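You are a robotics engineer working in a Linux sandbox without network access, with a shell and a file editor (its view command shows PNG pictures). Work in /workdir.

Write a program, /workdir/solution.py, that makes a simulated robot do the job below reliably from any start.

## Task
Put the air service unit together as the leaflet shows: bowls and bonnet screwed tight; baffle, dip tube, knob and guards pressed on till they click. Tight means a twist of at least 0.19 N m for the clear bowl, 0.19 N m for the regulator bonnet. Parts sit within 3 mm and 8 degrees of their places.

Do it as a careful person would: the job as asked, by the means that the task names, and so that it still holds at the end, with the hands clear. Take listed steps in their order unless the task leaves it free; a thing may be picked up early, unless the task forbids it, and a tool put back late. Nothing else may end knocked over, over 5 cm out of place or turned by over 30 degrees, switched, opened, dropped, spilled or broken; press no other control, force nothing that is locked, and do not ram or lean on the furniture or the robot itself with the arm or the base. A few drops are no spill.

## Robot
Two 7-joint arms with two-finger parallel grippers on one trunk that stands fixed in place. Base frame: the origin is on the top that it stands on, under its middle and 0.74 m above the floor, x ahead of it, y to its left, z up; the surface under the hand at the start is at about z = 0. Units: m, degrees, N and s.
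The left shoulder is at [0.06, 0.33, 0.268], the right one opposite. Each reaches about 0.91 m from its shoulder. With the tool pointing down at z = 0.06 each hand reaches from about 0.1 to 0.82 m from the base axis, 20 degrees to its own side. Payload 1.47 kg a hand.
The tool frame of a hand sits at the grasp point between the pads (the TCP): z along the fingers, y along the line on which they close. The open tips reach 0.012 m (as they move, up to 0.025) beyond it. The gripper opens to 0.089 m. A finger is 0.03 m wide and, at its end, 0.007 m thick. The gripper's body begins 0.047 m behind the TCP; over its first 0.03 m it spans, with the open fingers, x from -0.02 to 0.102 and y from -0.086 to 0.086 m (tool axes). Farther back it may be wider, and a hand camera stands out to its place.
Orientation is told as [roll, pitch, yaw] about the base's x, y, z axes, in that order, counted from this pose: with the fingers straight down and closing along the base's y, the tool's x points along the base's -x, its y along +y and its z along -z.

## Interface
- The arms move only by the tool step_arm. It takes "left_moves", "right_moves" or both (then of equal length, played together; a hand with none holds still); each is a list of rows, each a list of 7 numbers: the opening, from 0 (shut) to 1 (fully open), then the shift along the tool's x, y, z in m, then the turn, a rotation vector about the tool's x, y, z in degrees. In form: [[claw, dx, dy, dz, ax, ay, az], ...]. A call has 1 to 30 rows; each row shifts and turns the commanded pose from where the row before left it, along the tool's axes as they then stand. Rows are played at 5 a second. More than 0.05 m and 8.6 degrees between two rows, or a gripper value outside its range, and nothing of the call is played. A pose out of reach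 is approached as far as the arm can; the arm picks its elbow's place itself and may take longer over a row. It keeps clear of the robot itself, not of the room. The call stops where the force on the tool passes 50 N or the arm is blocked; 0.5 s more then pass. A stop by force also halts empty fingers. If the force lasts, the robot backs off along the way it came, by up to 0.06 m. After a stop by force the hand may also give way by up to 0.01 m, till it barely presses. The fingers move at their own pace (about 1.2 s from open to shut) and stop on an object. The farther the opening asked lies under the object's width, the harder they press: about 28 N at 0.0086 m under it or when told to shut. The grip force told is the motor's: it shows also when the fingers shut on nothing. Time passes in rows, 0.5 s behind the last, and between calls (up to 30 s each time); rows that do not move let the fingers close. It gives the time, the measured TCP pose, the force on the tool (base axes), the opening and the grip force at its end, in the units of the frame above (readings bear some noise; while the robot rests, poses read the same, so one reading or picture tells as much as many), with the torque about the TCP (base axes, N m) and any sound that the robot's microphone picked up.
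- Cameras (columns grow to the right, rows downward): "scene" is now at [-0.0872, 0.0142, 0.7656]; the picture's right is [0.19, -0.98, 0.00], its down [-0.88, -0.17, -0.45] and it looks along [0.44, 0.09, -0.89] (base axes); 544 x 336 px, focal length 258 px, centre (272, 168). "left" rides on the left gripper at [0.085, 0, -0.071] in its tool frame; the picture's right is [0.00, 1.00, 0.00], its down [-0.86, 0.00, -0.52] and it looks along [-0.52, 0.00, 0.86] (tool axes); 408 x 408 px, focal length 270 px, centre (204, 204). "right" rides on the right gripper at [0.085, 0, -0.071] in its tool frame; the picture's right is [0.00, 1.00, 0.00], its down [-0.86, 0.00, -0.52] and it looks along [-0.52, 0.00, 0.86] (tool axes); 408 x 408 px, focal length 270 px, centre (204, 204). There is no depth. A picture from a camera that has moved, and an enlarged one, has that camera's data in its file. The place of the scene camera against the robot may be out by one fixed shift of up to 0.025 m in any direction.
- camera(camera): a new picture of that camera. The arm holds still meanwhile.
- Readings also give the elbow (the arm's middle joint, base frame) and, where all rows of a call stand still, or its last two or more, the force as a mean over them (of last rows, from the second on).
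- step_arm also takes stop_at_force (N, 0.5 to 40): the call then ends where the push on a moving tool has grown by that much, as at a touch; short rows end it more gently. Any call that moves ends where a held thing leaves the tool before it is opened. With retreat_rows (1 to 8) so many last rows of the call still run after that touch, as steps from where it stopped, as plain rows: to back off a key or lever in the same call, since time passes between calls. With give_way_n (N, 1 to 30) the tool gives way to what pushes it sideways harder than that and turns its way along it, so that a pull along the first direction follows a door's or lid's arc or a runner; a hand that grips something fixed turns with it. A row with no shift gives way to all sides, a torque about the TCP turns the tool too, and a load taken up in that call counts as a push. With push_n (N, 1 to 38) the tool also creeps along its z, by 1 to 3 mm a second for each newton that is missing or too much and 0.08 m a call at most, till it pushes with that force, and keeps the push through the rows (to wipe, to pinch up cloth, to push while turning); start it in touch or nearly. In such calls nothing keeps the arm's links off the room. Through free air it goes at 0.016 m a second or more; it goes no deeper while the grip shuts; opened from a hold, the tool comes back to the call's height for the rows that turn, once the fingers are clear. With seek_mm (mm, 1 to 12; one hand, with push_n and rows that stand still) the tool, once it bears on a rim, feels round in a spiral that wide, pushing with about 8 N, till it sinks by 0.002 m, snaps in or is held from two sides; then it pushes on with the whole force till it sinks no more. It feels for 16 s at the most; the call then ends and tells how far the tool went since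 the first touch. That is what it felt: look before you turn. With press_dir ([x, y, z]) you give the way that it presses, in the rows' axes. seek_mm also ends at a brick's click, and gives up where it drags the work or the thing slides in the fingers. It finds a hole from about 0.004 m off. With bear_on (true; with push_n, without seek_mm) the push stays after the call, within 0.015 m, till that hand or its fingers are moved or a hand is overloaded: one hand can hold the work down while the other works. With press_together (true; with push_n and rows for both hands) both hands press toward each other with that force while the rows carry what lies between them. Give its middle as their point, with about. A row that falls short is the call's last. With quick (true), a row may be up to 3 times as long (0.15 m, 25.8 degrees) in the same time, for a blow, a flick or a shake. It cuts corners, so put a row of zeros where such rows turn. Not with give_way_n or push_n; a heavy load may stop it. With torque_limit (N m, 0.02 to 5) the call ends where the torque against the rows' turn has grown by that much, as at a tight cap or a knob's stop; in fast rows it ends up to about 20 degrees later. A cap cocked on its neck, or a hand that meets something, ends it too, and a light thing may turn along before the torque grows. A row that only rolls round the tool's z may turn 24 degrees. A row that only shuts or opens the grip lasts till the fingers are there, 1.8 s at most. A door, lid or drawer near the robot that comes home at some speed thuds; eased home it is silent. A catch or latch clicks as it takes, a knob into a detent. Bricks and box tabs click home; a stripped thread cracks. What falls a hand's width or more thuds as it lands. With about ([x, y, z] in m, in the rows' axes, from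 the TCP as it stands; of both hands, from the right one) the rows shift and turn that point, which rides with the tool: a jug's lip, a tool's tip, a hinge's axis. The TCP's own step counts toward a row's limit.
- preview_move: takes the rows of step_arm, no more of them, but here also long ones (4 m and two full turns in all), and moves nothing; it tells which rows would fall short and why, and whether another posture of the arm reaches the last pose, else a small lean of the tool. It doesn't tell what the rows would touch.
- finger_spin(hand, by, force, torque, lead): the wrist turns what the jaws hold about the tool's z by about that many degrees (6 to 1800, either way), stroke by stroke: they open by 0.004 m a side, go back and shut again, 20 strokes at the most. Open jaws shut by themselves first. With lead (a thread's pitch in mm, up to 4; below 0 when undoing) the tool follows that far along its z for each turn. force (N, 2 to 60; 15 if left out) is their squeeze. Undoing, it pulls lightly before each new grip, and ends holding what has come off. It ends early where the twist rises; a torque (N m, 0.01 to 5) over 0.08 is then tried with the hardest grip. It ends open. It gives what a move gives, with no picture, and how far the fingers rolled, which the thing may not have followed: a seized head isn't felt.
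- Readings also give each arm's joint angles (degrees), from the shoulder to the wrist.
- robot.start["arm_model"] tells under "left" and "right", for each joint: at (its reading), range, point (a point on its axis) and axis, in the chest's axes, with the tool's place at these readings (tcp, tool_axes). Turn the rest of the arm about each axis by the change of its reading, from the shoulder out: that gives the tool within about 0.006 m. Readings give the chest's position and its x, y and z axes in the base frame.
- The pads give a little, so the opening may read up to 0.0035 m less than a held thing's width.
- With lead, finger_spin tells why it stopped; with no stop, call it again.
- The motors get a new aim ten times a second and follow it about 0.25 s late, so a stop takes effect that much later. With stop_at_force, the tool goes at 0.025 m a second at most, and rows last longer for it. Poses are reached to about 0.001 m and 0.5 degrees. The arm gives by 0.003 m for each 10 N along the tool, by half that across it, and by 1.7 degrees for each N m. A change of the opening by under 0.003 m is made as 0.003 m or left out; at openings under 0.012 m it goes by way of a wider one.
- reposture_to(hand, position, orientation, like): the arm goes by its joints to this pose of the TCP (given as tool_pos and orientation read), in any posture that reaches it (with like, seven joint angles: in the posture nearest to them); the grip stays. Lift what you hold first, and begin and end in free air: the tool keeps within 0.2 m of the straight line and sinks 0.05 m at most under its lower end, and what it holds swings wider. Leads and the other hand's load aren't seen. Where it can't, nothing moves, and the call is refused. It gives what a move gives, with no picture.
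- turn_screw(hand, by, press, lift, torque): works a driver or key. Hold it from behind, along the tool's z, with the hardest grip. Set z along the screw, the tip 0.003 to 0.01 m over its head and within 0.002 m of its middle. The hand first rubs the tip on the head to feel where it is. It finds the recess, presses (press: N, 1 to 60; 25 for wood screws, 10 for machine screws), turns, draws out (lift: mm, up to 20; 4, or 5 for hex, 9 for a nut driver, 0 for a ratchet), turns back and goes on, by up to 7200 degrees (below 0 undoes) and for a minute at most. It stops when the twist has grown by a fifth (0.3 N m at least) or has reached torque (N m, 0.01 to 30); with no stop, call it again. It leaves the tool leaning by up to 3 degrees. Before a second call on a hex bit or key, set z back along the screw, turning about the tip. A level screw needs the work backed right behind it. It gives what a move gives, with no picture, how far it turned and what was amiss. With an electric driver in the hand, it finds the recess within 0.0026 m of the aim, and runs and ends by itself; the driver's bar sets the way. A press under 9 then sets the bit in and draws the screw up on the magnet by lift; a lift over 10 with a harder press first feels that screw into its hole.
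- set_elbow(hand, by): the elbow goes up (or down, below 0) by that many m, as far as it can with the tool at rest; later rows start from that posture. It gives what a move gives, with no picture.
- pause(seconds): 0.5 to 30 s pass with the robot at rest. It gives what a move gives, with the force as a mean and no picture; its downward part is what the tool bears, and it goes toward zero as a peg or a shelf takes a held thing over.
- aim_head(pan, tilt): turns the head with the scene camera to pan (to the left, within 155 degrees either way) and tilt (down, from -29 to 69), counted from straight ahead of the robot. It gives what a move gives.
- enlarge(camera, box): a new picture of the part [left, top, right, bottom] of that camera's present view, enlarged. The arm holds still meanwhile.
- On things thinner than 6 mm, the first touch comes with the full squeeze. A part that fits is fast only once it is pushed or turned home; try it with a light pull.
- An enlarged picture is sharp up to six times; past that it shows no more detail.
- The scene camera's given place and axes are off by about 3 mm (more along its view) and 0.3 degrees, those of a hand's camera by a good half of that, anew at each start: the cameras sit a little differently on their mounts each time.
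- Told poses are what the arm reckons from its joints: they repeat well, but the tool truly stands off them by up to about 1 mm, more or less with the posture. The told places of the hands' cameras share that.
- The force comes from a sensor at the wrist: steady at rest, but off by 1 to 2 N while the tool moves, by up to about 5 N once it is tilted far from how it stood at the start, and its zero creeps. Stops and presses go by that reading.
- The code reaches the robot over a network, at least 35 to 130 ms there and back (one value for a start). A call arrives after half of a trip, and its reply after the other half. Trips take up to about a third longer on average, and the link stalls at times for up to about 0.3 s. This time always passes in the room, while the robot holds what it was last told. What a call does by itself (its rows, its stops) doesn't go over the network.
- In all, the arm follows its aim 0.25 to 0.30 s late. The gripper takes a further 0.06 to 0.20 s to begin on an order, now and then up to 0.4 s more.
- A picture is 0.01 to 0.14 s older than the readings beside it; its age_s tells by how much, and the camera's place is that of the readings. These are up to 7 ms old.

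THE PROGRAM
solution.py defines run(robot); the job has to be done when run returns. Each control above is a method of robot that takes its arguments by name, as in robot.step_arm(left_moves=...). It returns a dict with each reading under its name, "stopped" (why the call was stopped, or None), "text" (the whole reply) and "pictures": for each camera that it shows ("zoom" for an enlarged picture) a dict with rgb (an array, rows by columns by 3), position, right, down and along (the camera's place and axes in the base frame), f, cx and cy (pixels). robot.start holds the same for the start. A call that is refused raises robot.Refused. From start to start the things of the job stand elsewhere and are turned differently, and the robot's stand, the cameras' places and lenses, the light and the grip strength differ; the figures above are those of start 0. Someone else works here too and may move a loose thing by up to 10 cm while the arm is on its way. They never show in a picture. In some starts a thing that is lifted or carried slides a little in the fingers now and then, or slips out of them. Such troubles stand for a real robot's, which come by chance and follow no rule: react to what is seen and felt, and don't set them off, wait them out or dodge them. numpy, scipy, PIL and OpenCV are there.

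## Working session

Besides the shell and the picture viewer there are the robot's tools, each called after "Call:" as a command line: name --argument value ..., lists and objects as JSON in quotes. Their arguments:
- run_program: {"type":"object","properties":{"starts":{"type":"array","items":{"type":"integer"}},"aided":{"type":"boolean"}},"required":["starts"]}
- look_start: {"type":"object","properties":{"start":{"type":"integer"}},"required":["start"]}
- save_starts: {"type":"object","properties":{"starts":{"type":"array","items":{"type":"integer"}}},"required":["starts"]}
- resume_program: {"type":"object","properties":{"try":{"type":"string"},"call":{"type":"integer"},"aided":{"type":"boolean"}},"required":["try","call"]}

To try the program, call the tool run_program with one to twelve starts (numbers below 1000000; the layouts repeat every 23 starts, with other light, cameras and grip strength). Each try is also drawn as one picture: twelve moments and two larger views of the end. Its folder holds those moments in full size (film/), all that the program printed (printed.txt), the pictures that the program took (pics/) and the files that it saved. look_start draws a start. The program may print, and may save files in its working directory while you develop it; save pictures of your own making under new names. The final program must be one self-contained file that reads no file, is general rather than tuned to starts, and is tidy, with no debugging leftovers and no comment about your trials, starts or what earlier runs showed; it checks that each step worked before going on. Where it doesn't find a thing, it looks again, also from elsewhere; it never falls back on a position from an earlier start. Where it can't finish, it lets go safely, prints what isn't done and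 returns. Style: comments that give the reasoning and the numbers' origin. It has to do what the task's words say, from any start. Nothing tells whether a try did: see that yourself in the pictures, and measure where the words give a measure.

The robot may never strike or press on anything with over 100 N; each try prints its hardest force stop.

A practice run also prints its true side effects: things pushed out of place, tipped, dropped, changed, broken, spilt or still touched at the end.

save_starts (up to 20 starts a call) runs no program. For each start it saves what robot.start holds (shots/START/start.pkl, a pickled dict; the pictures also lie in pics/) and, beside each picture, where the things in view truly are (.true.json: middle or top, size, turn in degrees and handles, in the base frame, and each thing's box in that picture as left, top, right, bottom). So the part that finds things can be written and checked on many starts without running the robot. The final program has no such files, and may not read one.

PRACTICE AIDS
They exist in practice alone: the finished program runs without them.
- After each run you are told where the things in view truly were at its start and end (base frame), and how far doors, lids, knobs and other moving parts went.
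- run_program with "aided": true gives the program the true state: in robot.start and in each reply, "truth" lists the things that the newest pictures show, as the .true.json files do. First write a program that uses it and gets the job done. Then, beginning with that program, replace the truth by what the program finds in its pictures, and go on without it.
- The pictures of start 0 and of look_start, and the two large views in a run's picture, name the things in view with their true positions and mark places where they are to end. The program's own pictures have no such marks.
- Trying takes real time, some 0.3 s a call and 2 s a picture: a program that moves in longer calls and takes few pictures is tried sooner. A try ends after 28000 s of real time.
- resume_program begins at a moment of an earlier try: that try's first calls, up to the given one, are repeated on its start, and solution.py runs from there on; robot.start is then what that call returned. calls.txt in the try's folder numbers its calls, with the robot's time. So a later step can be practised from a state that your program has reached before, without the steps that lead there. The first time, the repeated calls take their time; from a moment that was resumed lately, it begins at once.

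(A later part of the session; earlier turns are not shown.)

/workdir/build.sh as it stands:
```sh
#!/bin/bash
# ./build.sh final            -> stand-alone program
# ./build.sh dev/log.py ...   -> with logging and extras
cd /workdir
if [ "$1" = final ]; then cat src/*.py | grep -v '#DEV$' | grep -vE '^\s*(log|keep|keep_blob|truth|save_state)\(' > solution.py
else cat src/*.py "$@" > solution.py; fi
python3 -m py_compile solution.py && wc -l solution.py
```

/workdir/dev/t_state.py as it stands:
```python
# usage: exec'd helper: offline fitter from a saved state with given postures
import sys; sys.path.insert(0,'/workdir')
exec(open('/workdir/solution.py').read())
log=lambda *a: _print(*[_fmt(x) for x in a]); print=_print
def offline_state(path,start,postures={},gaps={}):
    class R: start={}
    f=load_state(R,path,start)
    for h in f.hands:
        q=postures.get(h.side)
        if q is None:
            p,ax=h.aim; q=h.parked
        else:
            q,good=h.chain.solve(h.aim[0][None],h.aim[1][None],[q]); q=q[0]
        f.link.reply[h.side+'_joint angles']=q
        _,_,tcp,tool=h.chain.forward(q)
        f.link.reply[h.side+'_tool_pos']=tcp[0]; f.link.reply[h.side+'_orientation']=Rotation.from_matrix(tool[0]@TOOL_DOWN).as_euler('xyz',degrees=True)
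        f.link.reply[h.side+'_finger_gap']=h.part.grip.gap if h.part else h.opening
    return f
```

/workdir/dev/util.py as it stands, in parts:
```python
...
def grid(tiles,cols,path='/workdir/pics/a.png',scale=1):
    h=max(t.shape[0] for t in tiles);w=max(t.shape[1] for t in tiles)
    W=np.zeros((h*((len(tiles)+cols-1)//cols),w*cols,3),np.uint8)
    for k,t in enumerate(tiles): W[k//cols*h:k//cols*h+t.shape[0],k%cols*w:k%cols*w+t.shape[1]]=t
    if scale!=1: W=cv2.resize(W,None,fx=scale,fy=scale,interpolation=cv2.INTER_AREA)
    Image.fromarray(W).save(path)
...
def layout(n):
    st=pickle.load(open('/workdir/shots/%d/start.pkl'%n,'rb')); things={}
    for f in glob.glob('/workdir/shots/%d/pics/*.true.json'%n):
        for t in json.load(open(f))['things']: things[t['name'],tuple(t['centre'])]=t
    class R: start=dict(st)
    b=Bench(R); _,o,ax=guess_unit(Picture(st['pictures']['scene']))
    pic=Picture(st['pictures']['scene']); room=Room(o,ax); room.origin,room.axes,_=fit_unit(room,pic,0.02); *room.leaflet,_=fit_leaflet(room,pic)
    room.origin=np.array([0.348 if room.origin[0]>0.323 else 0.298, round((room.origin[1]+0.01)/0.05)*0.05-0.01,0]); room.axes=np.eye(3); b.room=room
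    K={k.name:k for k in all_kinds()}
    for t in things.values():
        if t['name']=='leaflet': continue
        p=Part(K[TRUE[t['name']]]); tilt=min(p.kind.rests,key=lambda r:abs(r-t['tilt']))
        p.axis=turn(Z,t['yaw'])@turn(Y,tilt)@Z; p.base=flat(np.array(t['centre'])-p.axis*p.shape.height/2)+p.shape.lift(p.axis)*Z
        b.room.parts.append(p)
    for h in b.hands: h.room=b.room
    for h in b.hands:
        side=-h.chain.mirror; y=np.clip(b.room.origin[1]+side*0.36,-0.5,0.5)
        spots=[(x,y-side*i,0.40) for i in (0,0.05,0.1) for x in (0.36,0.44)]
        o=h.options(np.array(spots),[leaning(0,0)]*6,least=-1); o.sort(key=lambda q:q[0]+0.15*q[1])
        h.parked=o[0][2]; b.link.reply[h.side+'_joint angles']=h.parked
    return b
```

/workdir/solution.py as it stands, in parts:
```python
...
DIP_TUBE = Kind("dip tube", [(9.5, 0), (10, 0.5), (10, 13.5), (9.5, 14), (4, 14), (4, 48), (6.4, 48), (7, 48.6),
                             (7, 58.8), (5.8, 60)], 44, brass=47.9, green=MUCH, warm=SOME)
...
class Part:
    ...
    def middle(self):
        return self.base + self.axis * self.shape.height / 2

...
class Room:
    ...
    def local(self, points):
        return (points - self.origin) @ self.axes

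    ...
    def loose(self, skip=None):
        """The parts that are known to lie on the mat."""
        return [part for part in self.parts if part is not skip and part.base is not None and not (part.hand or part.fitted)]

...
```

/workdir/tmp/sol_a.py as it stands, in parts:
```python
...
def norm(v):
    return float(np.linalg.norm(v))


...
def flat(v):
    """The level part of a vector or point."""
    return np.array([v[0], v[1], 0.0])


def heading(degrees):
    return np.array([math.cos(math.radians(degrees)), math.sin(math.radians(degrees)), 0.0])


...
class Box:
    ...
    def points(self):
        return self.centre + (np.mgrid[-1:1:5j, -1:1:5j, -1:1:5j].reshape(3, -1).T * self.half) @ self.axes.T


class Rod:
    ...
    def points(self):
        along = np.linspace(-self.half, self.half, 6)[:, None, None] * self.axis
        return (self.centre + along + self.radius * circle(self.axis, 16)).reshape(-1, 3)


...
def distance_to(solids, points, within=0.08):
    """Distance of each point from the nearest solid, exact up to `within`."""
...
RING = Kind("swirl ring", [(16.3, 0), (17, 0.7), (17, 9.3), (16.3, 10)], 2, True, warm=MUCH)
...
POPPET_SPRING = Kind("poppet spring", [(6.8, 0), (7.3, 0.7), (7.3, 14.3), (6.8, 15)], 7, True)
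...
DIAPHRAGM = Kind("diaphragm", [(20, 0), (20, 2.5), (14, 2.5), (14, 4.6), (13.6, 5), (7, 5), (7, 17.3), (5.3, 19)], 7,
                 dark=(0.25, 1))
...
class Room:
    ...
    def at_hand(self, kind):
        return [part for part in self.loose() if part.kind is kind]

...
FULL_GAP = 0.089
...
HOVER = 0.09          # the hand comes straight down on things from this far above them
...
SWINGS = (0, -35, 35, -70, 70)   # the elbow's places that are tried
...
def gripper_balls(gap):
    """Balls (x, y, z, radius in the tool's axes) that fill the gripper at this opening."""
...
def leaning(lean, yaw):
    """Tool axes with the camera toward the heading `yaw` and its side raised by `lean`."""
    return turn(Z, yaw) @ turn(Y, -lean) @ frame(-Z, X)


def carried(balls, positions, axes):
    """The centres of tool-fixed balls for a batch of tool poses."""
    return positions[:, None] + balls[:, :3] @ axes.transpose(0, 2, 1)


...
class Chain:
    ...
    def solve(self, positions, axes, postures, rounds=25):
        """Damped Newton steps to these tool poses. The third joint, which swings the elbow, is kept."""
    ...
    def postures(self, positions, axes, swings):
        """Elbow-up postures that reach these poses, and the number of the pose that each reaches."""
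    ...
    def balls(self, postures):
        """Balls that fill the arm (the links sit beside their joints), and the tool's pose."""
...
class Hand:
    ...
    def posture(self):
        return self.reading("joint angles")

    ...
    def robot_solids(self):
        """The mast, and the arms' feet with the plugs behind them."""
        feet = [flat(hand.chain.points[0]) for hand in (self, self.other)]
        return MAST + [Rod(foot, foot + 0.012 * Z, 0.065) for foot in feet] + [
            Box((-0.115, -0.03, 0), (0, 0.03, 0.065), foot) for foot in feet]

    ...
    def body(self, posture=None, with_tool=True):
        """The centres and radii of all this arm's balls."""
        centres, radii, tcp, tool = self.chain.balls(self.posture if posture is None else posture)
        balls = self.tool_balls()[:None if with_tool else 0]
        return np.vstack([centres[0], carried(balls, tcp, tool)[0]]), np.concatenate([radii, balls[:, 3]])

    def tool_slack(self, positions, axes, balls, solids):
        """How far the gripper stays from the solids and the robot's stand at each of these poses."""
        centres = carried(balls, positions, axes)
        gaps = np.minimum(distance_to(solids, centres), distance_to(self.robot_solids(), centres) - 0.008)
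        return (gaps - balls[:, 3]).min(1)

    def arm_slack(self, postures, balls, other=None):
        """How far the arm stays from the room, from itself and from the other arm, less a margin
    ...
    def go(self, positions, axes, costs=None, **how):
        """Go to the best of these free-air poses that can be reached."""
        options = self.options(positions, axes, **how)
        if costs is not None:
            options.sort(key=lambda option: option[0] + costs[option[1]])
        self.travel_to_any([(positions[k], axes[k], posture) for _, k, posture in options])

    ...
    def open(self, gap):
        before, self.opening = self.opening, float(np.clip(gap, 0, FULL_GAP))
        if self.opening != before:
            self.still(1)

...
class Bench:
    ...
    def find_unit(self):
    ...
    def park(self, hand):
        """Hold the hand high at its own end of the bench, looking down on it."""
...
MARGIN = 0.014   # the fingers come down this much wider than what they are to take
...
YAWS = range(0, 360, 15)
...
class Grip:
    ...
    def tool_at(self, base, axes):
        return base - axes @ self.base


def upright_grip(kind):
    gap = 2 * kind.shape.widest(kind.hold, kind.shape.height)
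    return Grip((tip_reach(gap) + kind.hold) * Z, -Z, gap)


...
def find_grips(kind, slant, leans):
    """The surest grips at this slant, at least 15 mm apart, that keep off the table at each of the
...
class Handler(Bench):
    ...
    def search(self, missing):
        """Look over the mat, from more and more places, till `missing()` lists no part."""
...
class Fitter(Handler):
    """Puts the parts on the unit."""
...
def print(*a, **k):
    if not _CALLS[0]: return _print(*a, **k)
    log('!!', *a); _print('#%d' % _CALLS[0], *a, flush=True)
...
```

```bash
cd /workdir && ls runs/027_start10/state2* runs/027_start14/state* runs/027_start7/state26* runs/027_start12/state4[67]* runs/027_start5/state29* | tr '\n' ' '; cat > tmp/t3.py <<'E'
exec(open('/workdir/dev/t_state.py').read())
def diag(path,start,kind):
    f=offline_state(path,start); part=f.room.at_hand(kind)[0]; log('=====',path,kind.name,part.base,[h.parked for h in f.hands])
    solids=f.room.solids(part)
    for h in f.hands:
      for lean in range(-45,76,15):
        gs=[upright_grip(kind)] if lean==0 else find_grips(kind,lean,(lean,lean))
        if not gs: continue
        g=gs[0]; axes=np.array([leaning(lean,y) for y in YAWS]); pos=g.tool_at(part.base,axes); balls=gripper_balls(g.gap+MARGIN)
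        ts=np.min([h.tool_slack(pos+r*Z,axes,balls,solids) for r in (0,.02,.045,.07,.09)],0)
        q,w=h.chain.postures(pos+HOVER*Z,axes,SWINGS)
        if not len(q): continue
        q2,good=h.chain.solve(pos[w],axes[w],q,rounds=8); q,q2,w=q[good],q2[good],w[good]
        if not len(q): continue
        o=h.other.body(h.other.parked); col=(o[0][:7],o[1][:7])
        a=np.minimum(h.arm_slack(q,balls,o),h.arm_slack(q2,balls,o)); b=np.minimum(h.arm_slack(q,balls,col),h.arm_slack(q2,balls,col))
        i=np.minimum(a,ts[w]).argmax(); j=np.minimum(b,ts[w]).argmax()
        print(h.side[0],lean,'best yaw %d tool %.0f arm %.0f'%(YAWS[w[i]],ts[w[i]]*1e3,a[i]*1e3),np.round(q2[i]).astype(int),'| stowed: yaw %d tool %.0f arm %.0f'%(YAWS[w[j]],ts[w[j]]*1e3,b[j]*1e3))
if __name__=='__main__':
    diag('027_start10/state217',10,POPPET_SPRING); diag('027_start14/state092',14,RING); diag('027_start7/state267',7,DIAPHRAGM)
    f=offline_state('027_start14/state092',14); print(f.hands[0].chain.low,f.hands[0].chain.high,f.hands[1].chain.low,f.hands[1].chain.high)
    for h in f.hands: log(h.body()[0][7:13])
E
python3 tmp/t3.py
```

```text
runs/027_start10/state203.pkl runs/027_start10/state217.pkl runs/027_start12/state470.pkl runs/027_start12/state478.pkl runs/027_start14/state062.pkl runs/027_start14/state092.pkl runs/027_start5/state291.pkl runs/027_start7/state260.pkl runs/027_start7/state267.pkl runs/027_start7/state268.pkl ===== 027_start10/state217 poppet spring [0.1379, -0.2937, 0.0] [[-12.1, -30.8, -0.7, 116.9, -0.2, 93.8, -12.8], [-0.4, -32.1, -0.1, 117.8, -0.2, 94.3, -0.2]]
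l -30 best yaw 30 tool -6 arm 3 [75 42  0 95 44 44 73] | stowed: yaw 30 tool -6 arm 3
l -15 best yaw 345 tool -14 arm -22 [ 55  55  35  77 -17  62  73] | stowed: yaw 75 tool -14 arm -19
l 0 best yaw 165 tool -12 arm -25 [ 40  71  70  82 -68  74 -80] | stowed: yaw 165 tool -12 arm -25
l 15 best yaw 255 tool -14 arm -25 [ 82  38   0 103  13  26 -34] | stowed: yaw 255 tool -14 arm -17
l 30 best yaw 255 tool -11 arm -15 [ 43  45  35 112 -45   7   4] | stowed: yaw 270 tool -11 arm -10
l 45 best yaw 210 tool -1 arm 2 [  70   44    0   95   62   52 -125] | stowed: yaw 210 tool -1 arm 2
l 60 best yaw 225 tool -2 arm -0 [  68   42    0  105   91   53 -141] | stowed: yaw 225 tool -2 arm -0
r 45 best yaw 165 tool -8 arm -6 [  64  -13  -70  168   -2   60 -164] | stowed: yaw 165 tool -8 arm -6
r 60 best yaw 180 tool -3 arm 9 [ 91  59 -70 150  45  97 139] | stowed: yaw 180 tool -3 arm 9
===== 027_start14/state092 swirl ring [0.0787, 0.2026, 0.0] [[-35.5, -38.5, 33.7, 114.3, 20.4, 98.7, -4.5], [-26.2, -26.5, 0.8, 113.9, 0.4, 92.5, -25.2]]
l -30 best yaw 330 tool 18 arm -1 [ 31 -23  35 174  33  57   4] | stowed: yaw 330 tool 18 arm -1
l 30 best yaw 75 tool 24 arm -15 [ 35 -33  70 170  29  59 145] | stowed: yaw 75 tool 24 arm -15
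l 45 best yaw 15 tool 21 arm -4 [127  -8   0 171 -31  58 168] | stowed: yaw 15 tool 21 arm -4
r -30 best yaw 240 tool 20 arm -5 [ 54  29  35 126 -91  26 -74] | stowed: yaw 285 tool 32 arm 47
r -15 best yaw 300 tool 20 arm -28 [ 88  25   0 124  24  20 126] | stowed: yaw 315 tool 16 arm 19
r 0 best yaw 30 tool 21 arm -77 [ 88  29   0 114   0  37  58] | stowed: yaw 150 tool 22 arm 11
r 15 best yaw 120 tool 20 arm -27 [ 88  25   0 124  24  20 -54] | stowed: yaw 45 tool 15 arm 17
r 30 best yaw 150 tool 18 arm -9 [ 112   32  -35  118   72   48 -124] | stowed: yaw 165 tool 20 arm 20
r 45 best yaw 180 tool 21 arm -14 [  99   47  -35   98   67   82 -147] | stowed: yaw 120 tool 30 arm 38
===== 027_start7/state267 diaphragm [0.1797, -0.3346, 0.0] [[-12.4, -30.8, -0.6, 116.9, -0.2, 93.7, -12.9], [5.0, -32.1, -0.1, 117.9, -0.1, 94.1, 4.7]]
l -30 best yaw 15 tool 20 arm 20 [ 90  62 -35  64  63  77  60] | stowed: yaw 0 tool 24 arm 32
l -15 best yaw 45 tool 21 arm 21 [ 76  48   0  82  19  44 109] | stowed: yaw 45 tool 21 arm 21
l 0 best yaw 225 tool 21 arm 5 [ 59  60  35  67 -34  63 -40] | stowed: yaw 225 tool 21 arm 5
l 15 best yaw 240 tool 21 arm 10 [ 77  46   0  86  17  38 -55] | stowed: yaw 240 tool 21 arm 10
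l 30 best yaw 240 tool 21 arm 17 [ 77  43   0  95  47  28 -83] | stowed: yaw 240 tool 21 arm 17
l 45 best yaw 210 tool 25 arm 28 [  67   52    0   79   56   58 -118] | stowed: yaw 195 tool 27 arm 32
l 60 best yaw 195 tool 32 arm 34 [  61   72    0   49   58   85 -124] | stowed: yaw 195 tool 32 arm 34
r -30 best yaw 0 tool 24 arm 32 [ -1 -19   0 172  -1  57  -1] | stowed: yaw 0 tool 24 arm 32
r 30 best yaw 210 tool 18 arm 6 [-16 -24  35 174   6  56 158] | stowed: yaw 210 tool 18 arm 6
r 45 best yaw 240 tool 25 arm 29 [  0  -7  35 167 -17  61 167] | stowed: yaw 240 tool 25 arm 29
r 60 best yaw 135 tool 27 arm 38 [ 48  53 -70 146  45  99 148] | stowed: yaw 135 tool 27 arm 38
[-175. -116. -175.   -3. -175.  -95. -175.] [175. 118. 175. 181. 175. 178. 175.] [-175. -116. -175.   -3. -175.  -95. -175.] [175. 118. 175. 181. 175. 178. 175.]
[[0.1095, 0.2607, 0.268], [0.079, 0.239, 0.315], [0.0486, 0.2173, 0.3619], [-0.0058, 0.2829, 0.3697], [-0.0311, 0.2648, 0.4089], [-0.0565, 0.2468, 0.448]]
[[0.0976, -0.2538, 0.268], [0.0736, -0.242, 0.3217], [0.0496, -0.2302, 0.3754], [0.008, -0.3045, 0.3843], [-0.012, -0.2946, 0.4291], [-0.032, -0.2848, 0.4738]]
```

```bash
cd /workdir && cat > dev/e14.py <<'E'

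def run(robot):
    import re
    f = Fitter(robot); f.find_unit()
    for h in f.hands: f.park(h)
    L, R = f.hands; foot = flat(R.chain.points[0]); out = heading(25); kind = POPPET_SPRING; shown = 0
    for h, lean, yaws in ((L, -30, (0, 30, 60)), (L, -45, (0, 30, 60)), (L, 0, (115, 165)), (L, 45, (180, 210, 240)), (L, 60, (180, 205, 230)), (L, 75, (205, 230)), (R, -30, (25,)), (R, -45, (25, 60)), (R, 45, (165, 205)), (R, 60, (180, 205)), (R, 75, (205,))):
        gs = [upright_grip(kind)] if lean == 0 else find_grips(kind, lean, (lean, lean))
        if not gs: log('no grip', lean); continue
        g = gs[0]; gap = g.gap + 0.010
        for yaw in yaws:
            ax = leaning(lean, yaw); pos = g.tool_at(foot + 0.145 * out, ax)
            try:
                f.park(h.other); h.open(gap); h.go([pos + HOVER * Z], [ax], least=0.008)
            except Trouble as t: log(h.side, lean, yaw, 'cannot', t); continue
            rows = [[gap / FULL_GAP, *(ax.T @ -Z * HOVER), 0, 0, 0]] + [[gap / FULL_GAP, *(ax.T @ -out * 0.003), 0, 0, 0]] * 28
            r = robot.preview_move(**{h.side + '_moves': rows})
            if shown < 2: log({k: v for k, v in r.items() if k != 'pictures'}); shown += 1
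            m = re.search(r'row (\d+): ([^;]*);', r['text']); n = int(m.group(1)) if m else 30
            p = pos - out * 0.003 * (n - 1.5); q, good = h.chain.solve(p[None], ax[None], h.posture[None]); balls = gripper_balls(gap)
            c = carried(balls, p[None], ax[None])[0]; o = R.body(q[0] if h is R else None, with_tool=False)
            d = np.linalg.norm(c[:, None] - o[0][None, :13], axis=2) - balls[:, 3:] - o[1][:13]; i, j = np.unravel_index(d.argmin(), d.shape)
            log(h.side, lean, yaw, 'row', n, m and m.group(2), 'r %.3f' % (0.145 - 0.003 * (n - 1.5)), 'foot', (distance_to(h.robot_solids(), c) - balls[:, 3]).min() * 1000, 'column', d.min() * 1000, balls[i], j, 'arm_slack', h.arm_slack(q, balls) * 1000, q[0].round())
E
./build.sh dev/log.py dev/e14.py
```

```text
2098 solution.py
```

Call:
run_program --starts '[10]' --aided true

```text
start 10: the program ran to its end; ended at 54 s after 40 calls; force stops 0; side effects: none; picture: runs/028_start10/film.png
truly, at the start (base frame, m): swirl ring middle [0.265, -0.011, 0.005], turned -117.0 degrees; filter element middle [0.362, 0.288, 0.017], turned -45.0 degrees; regulator diaphragm middle [0.476, -0.195, 0.01], turned 109.0 degrees; main spring middle [0.105, -0.058, 0.018], turned 152.0 degrees; spring button middle [0.465, -0.273, 0.006], turned 156.0 degrees; filter baffle middle [0.229, 0.052, 0.009], turned 32.0 degrees; clear bowl middle [0.482, 0.367, 0.022], turned 25.0 degrees; bowl guard middle [0.44, 0.198, 0.026], turned 163.0 degrees; clear bowl middle [0.471, -0.039, 0.022], turned -48.0 degrees; bowl guard middle [0.247, 0.317, 0.026], turned 71.0 degrees; regulator bonnet middle [0.277, -0.222, 0.021], turned 91.0 degrees; regulator knob middle [0.37, -0.397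, 0.011], turned 85.0 degrees; dip tube middle [0.389, -0.179, 0.009], turned 37.0 degrees; leaflet middle [0.627, 0.04, 0.133], turned -90.0 degrees
truly, at the end (base frame, m): swirl ring middle [0.265, -0.011, 0.005], turned -117.0 degrees; filter element middle [0.362, 0.288, 0.017], turned -45.0 degrees; poppet spring middle [0.14, -0.294, 0.008], turned 77.0 degrees; brass poppet middle [0.059, -0.193, 0.009], turned 104.0 degrees; regulator diaphragm middle [0.476, -0.195, 0.01], turned 109.0 degrees; main spring middle [0.105, -0.058, 0.018], turned 152.0 degrees; filter baffle middle [0.229, 0.052, 0.009], turned 32.0 degrees; clear bowl middle [0.482, 0.367, 0.022], turned 25.0 degrees; bowl guard middle [0.44, 0.198, 0.026], turned 163.0 degrees; clear bowl middle [0.471, -0.039, 0.022], turned -48.0 degrees; bowl guard middle [0.247, 0.317, 0.026], turned 71.0 degrees; regulator bonnet middle [0.21, -0.203, 0.021], turned -65.0 degrees; regulator knob middle [0.37, -0.397, 0.011], turned 85.0 degrees; dip tube middle [0.389, -0.179, 0.009], turned 37.0 degrees
```

```bash
cd /workdir && cut -c1-700 runs/028_start10/log.txt
```

```text
#1 unit 0.8585 [0.3485, 0.0261, -0.0033] [1.0, 0.0, 0.0] 0.9840 [0.184, -0.002, 0.0] [1.0, 0.0, 0.0] 0.4335
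#4 left -30 0 cannot the left hand can't get where it should
#6 {'stopped': None, 'text': "left hand would fall short: row 19, 20, 21, 22, 23, 24, 25, 26, 27, 28, 29 (row 19: the arm would meet the robot's body; short by 0.005 m and 0.0 degrees; no clear posture reaches the last pose from here)", 'left hand would fall short': "row 19, 20, 21, 22, 23, 24, 25, 26, 27, 28, 29 (row 19: the arm would meet the robot's body; short by 0.005 m and 0.0 degrees; no clear posture reaches the last pose from here)", 'truth': [{'name': 'swirl ring', 'centre': [0.265, -0.011, 0.005], 'size': [0.034, 0.034, 0.01], 'yaw': -117.0, 'tilt': 0, 'foot_top_z': [0.0, 0.01]}, {'name': 'filter element', 'centre': [0.362, 0.288, 0.017], 'size': [0.026, 0.026, 0.034], 'yaw': -45.
#6 left -30 30 row 19 the arm would meet the robot's body r 0.092 foot 4.1890 column 17.1996 [-0.013, -0.0158, 0.0226, 0.004] 0 arm_slack [8.6] [74.0, 41.0, 1.0, 95.0, 43.0, 44.0, 72.0]
#7 {'stopped': None, 'text': "left hand would fall short: row 17, 18, 19, 20, 21, 22, 23, 24, 25, 26, 27, 28, 29 (row 17: the arm would meet the robot's body; short by 0.006 m and 0.0 degrees; no clear posture reaches the last pose from here)", 'left hand would fall short': "row 17, 18, 19, 20, 21, 22, 23, 24, 25, 26, 27, 28, 29 (row 17: the arm would meet the robot's body; short by 0.006 m and 0.0 degrees; no clear posture reaches the last pose from here)", 'truth': [{'name': 'swirl ring', 'centre': [0.265, -0.011, 0.005], 'size': [0.034, 0.034, 0.01], 'yaw': -117.0, 'tilt': 0, 'foot_top_z': [0.0, 0.01]}, {'name': 'filter element', 'centre': [0.362, 0.288, 0.017], 'size': [0.026, 0.026, 0.0
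#7 left -30 60 row 17 the arm would meet the robot's body r 0.098 foot 4.7889 column 18.0363 [-0.013, -0.0158, 0.0226, 0.004] 0 arm_slack [9.21] [81.0, 36.0, -1.0, 107.0, 58.0, 23.0, 89.0]
#7 no grip -45
#9 left 0 115 row 1 the arm would meet the robot's body r 0.146 foot 43.0000 column 25.7050 [0.0, -0.0569, -0.0481, 0.012] 1 arm_slack [13.71] [51.0, 47.0, 34.0, 90.0, -32.0, 53.0, -149.0]
#9 left 0 165 cannot the left hand can't get where it should
#11 left 45 180 row 18 the arm would meet the robot's body r 0.095 foot 10.3273 column 18.4868 [0.013, -0.0158, 0.0226, 0.004] 0 arm_slack [11.43] [47.0, 66.0, 36.0, 66.0, 10.0, 72.0, -115.0]
#12 left 45 210 row 21 the arm would meet the robot's body r 0.086 foot 7.1786 column 14.4339 [0.013, 0.0158, 0.0226, 0.004] 0 arm_slack [2.43] [72.0, 44.0, -2.0, 95.0, 63.0, 53.0, -125.0]
#13 left 45 240 row 18 the arm would meet the robot's body r 0.095 foot 9.0737 column 17.3984 [0.013, 0.0158, 0.0226, 0.004] 0 arm_slack [5.4] [76.0, 36.0, 1.0, 110.0, 92.0, 29.0, -127.0]
#14 left 60 180 row 18 the arm would meet the robot's body r 0.095 foot 13.4658 column 20.7392 [0.013, -0.0158, 0.0226, 0.004] 0 arm_slack [18.87] [63.0, 74.0, -1.0, 47.0, 51.0, 95.0, -130.0]
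#15 left 60 205 row 20 the arm would meet the robot's body r 0.089 foot 13.9720 column 21.2554 [0.013, 0.0158, 0.0226, 0.004] 0 arm_slack [9.26] [65.0, 52.0, -1.0, 87.0, 70.0, 69.0, -136.0]
#16 left 60 230 row 19 the arm would meet the robot's body r 0.092 foot 10.9933 column 17.7849 [0.013, 0.0158, 0.0226, 0.004] 0 arm_slack [5.78] [69.0, 41.0, -1.0, 108.0, 97.0, 51.0, -143.0]
#16 no grip 75
#20 right -30 25 row 18 the arm would meet the robot's body r 0.095 foot 7.7594 column 21.6431 [-0.013, 0.0158, 0.0226, 0.004] 0 arm_slack [9.64] [25.0, -23.0, 0.0, 177.0, 0.0, 55.0, -0.0]
#20 no grip -45
#21 right 45 165 row 17 the arm would meet the robot's body r 0.098 foot 11.2159 column 20.1426 [0.013, -0.0158, 0.0226, 0.004] 0 arm_slack [14.26] [67.0, -8.0, -70.0, 166.0, 4.0, 60.0, -168.0]
#22 right 45 205 row 20 the arm would meet the robot's body r 0.089 foot 10.5668 column 17.4389 [0.094, 0.0, -0.081, 0.021] 3 arm_slack [5.44] [93.0, -6.0, -70.0, 165.0, -6.0, 63.0, -175.0]
#24 right 60 180 row 17 the arm would meet the robot's body r 0.098 foot 15.9541 column 23.6970 [0.013, -0.0158, 0.0226, 0.004] 0 arm_slack [21.83] [-77.0, 64.0, 69.0, 148.0, -39.0, 90.0, -129.0]
#26 right 60 205 row 20 the arm would meet the robot's body r 0.089 foot 13.9720 column 21.2554 [0.013, -0.0158, 0.0226, 0.004] 0 arm_slack [9.26] [-59.0, 62.0, 70.0, 148.0, -42.0, 95.0, -134.0]
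#26 no grip 75
```

```bash
cd /workdir; ./build.sh dev/log.py; sed -i "s/if t\['name'\]=='leaflet': continue/if t['name'] not in TRUE: continue/" dev/util.py; cat > tmp/t4.py <<'E'
exec(open('/workdir/solution.py').read()); exec(open('/workdir/dev/util.py').read()); print=_print
im=[]
for n,kind in ((9,DIAPHRAGM),(11,DIP_TUBE),(17,DIP_TUBE)):
    b=layout(n); p=b.room.at_hand(kind)[0]; print(n,b.room.origin,'local middle',b.room.local(p.middle()).round(4),'base',p.base.round(3),'axis',p.axis.round(2))
    for q in b.room.loose(p):
        if norm(q.middle()-p.middle())<0.12: print('   near',q.kind.name,(q.middle()-p.middle()).round(3),q.axis.round(2))
    g=np.stack(np.broadcast_arrays(np.linspace(.12,-.12,400)[:,None],np.linspace(.12,-.12,400),0.004),-1)+flat(p.middle()); t=np.zeros((400,400,3),np.uint8)
    for z in (0.004,0.02,0.04,0.055,0.075,0.1,0.115):
        g[...,2]=z; t[distance_to(b.room.solids(p)+b.hands[0].robot_solids(),g)<0]=int(60+z*1600)
    g[...,2]=0.009; t[distance_to(p.solids(),g)<0]=(0,255,0); im.append(t)
grid(im,3)
E
python3 tmp/t4.py
```

```text
2075 solution.py
9 [ 0.298 -0.01   0.   ] local middle [-0.196  -0.007   0.0095] base [ 0.102 -0.017  0.   ] axis [0. 0. 1.]
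   near dip tube [ 0.083 -0.048 -0.001] [-0.02 -1.   -0.07]
11 [0.298 0.09  0.   ] local middle [-0.058 -0.028  0.009] base [0.23  0.034 0.011] axis [ 0.32  0.94 -0.07]
17 [0.348 0.04  0.   ] local middle [0.064 0.038 0.009] base [0.406 0.049 0.011] axis [ 0.19  0.98 -0.07]
```

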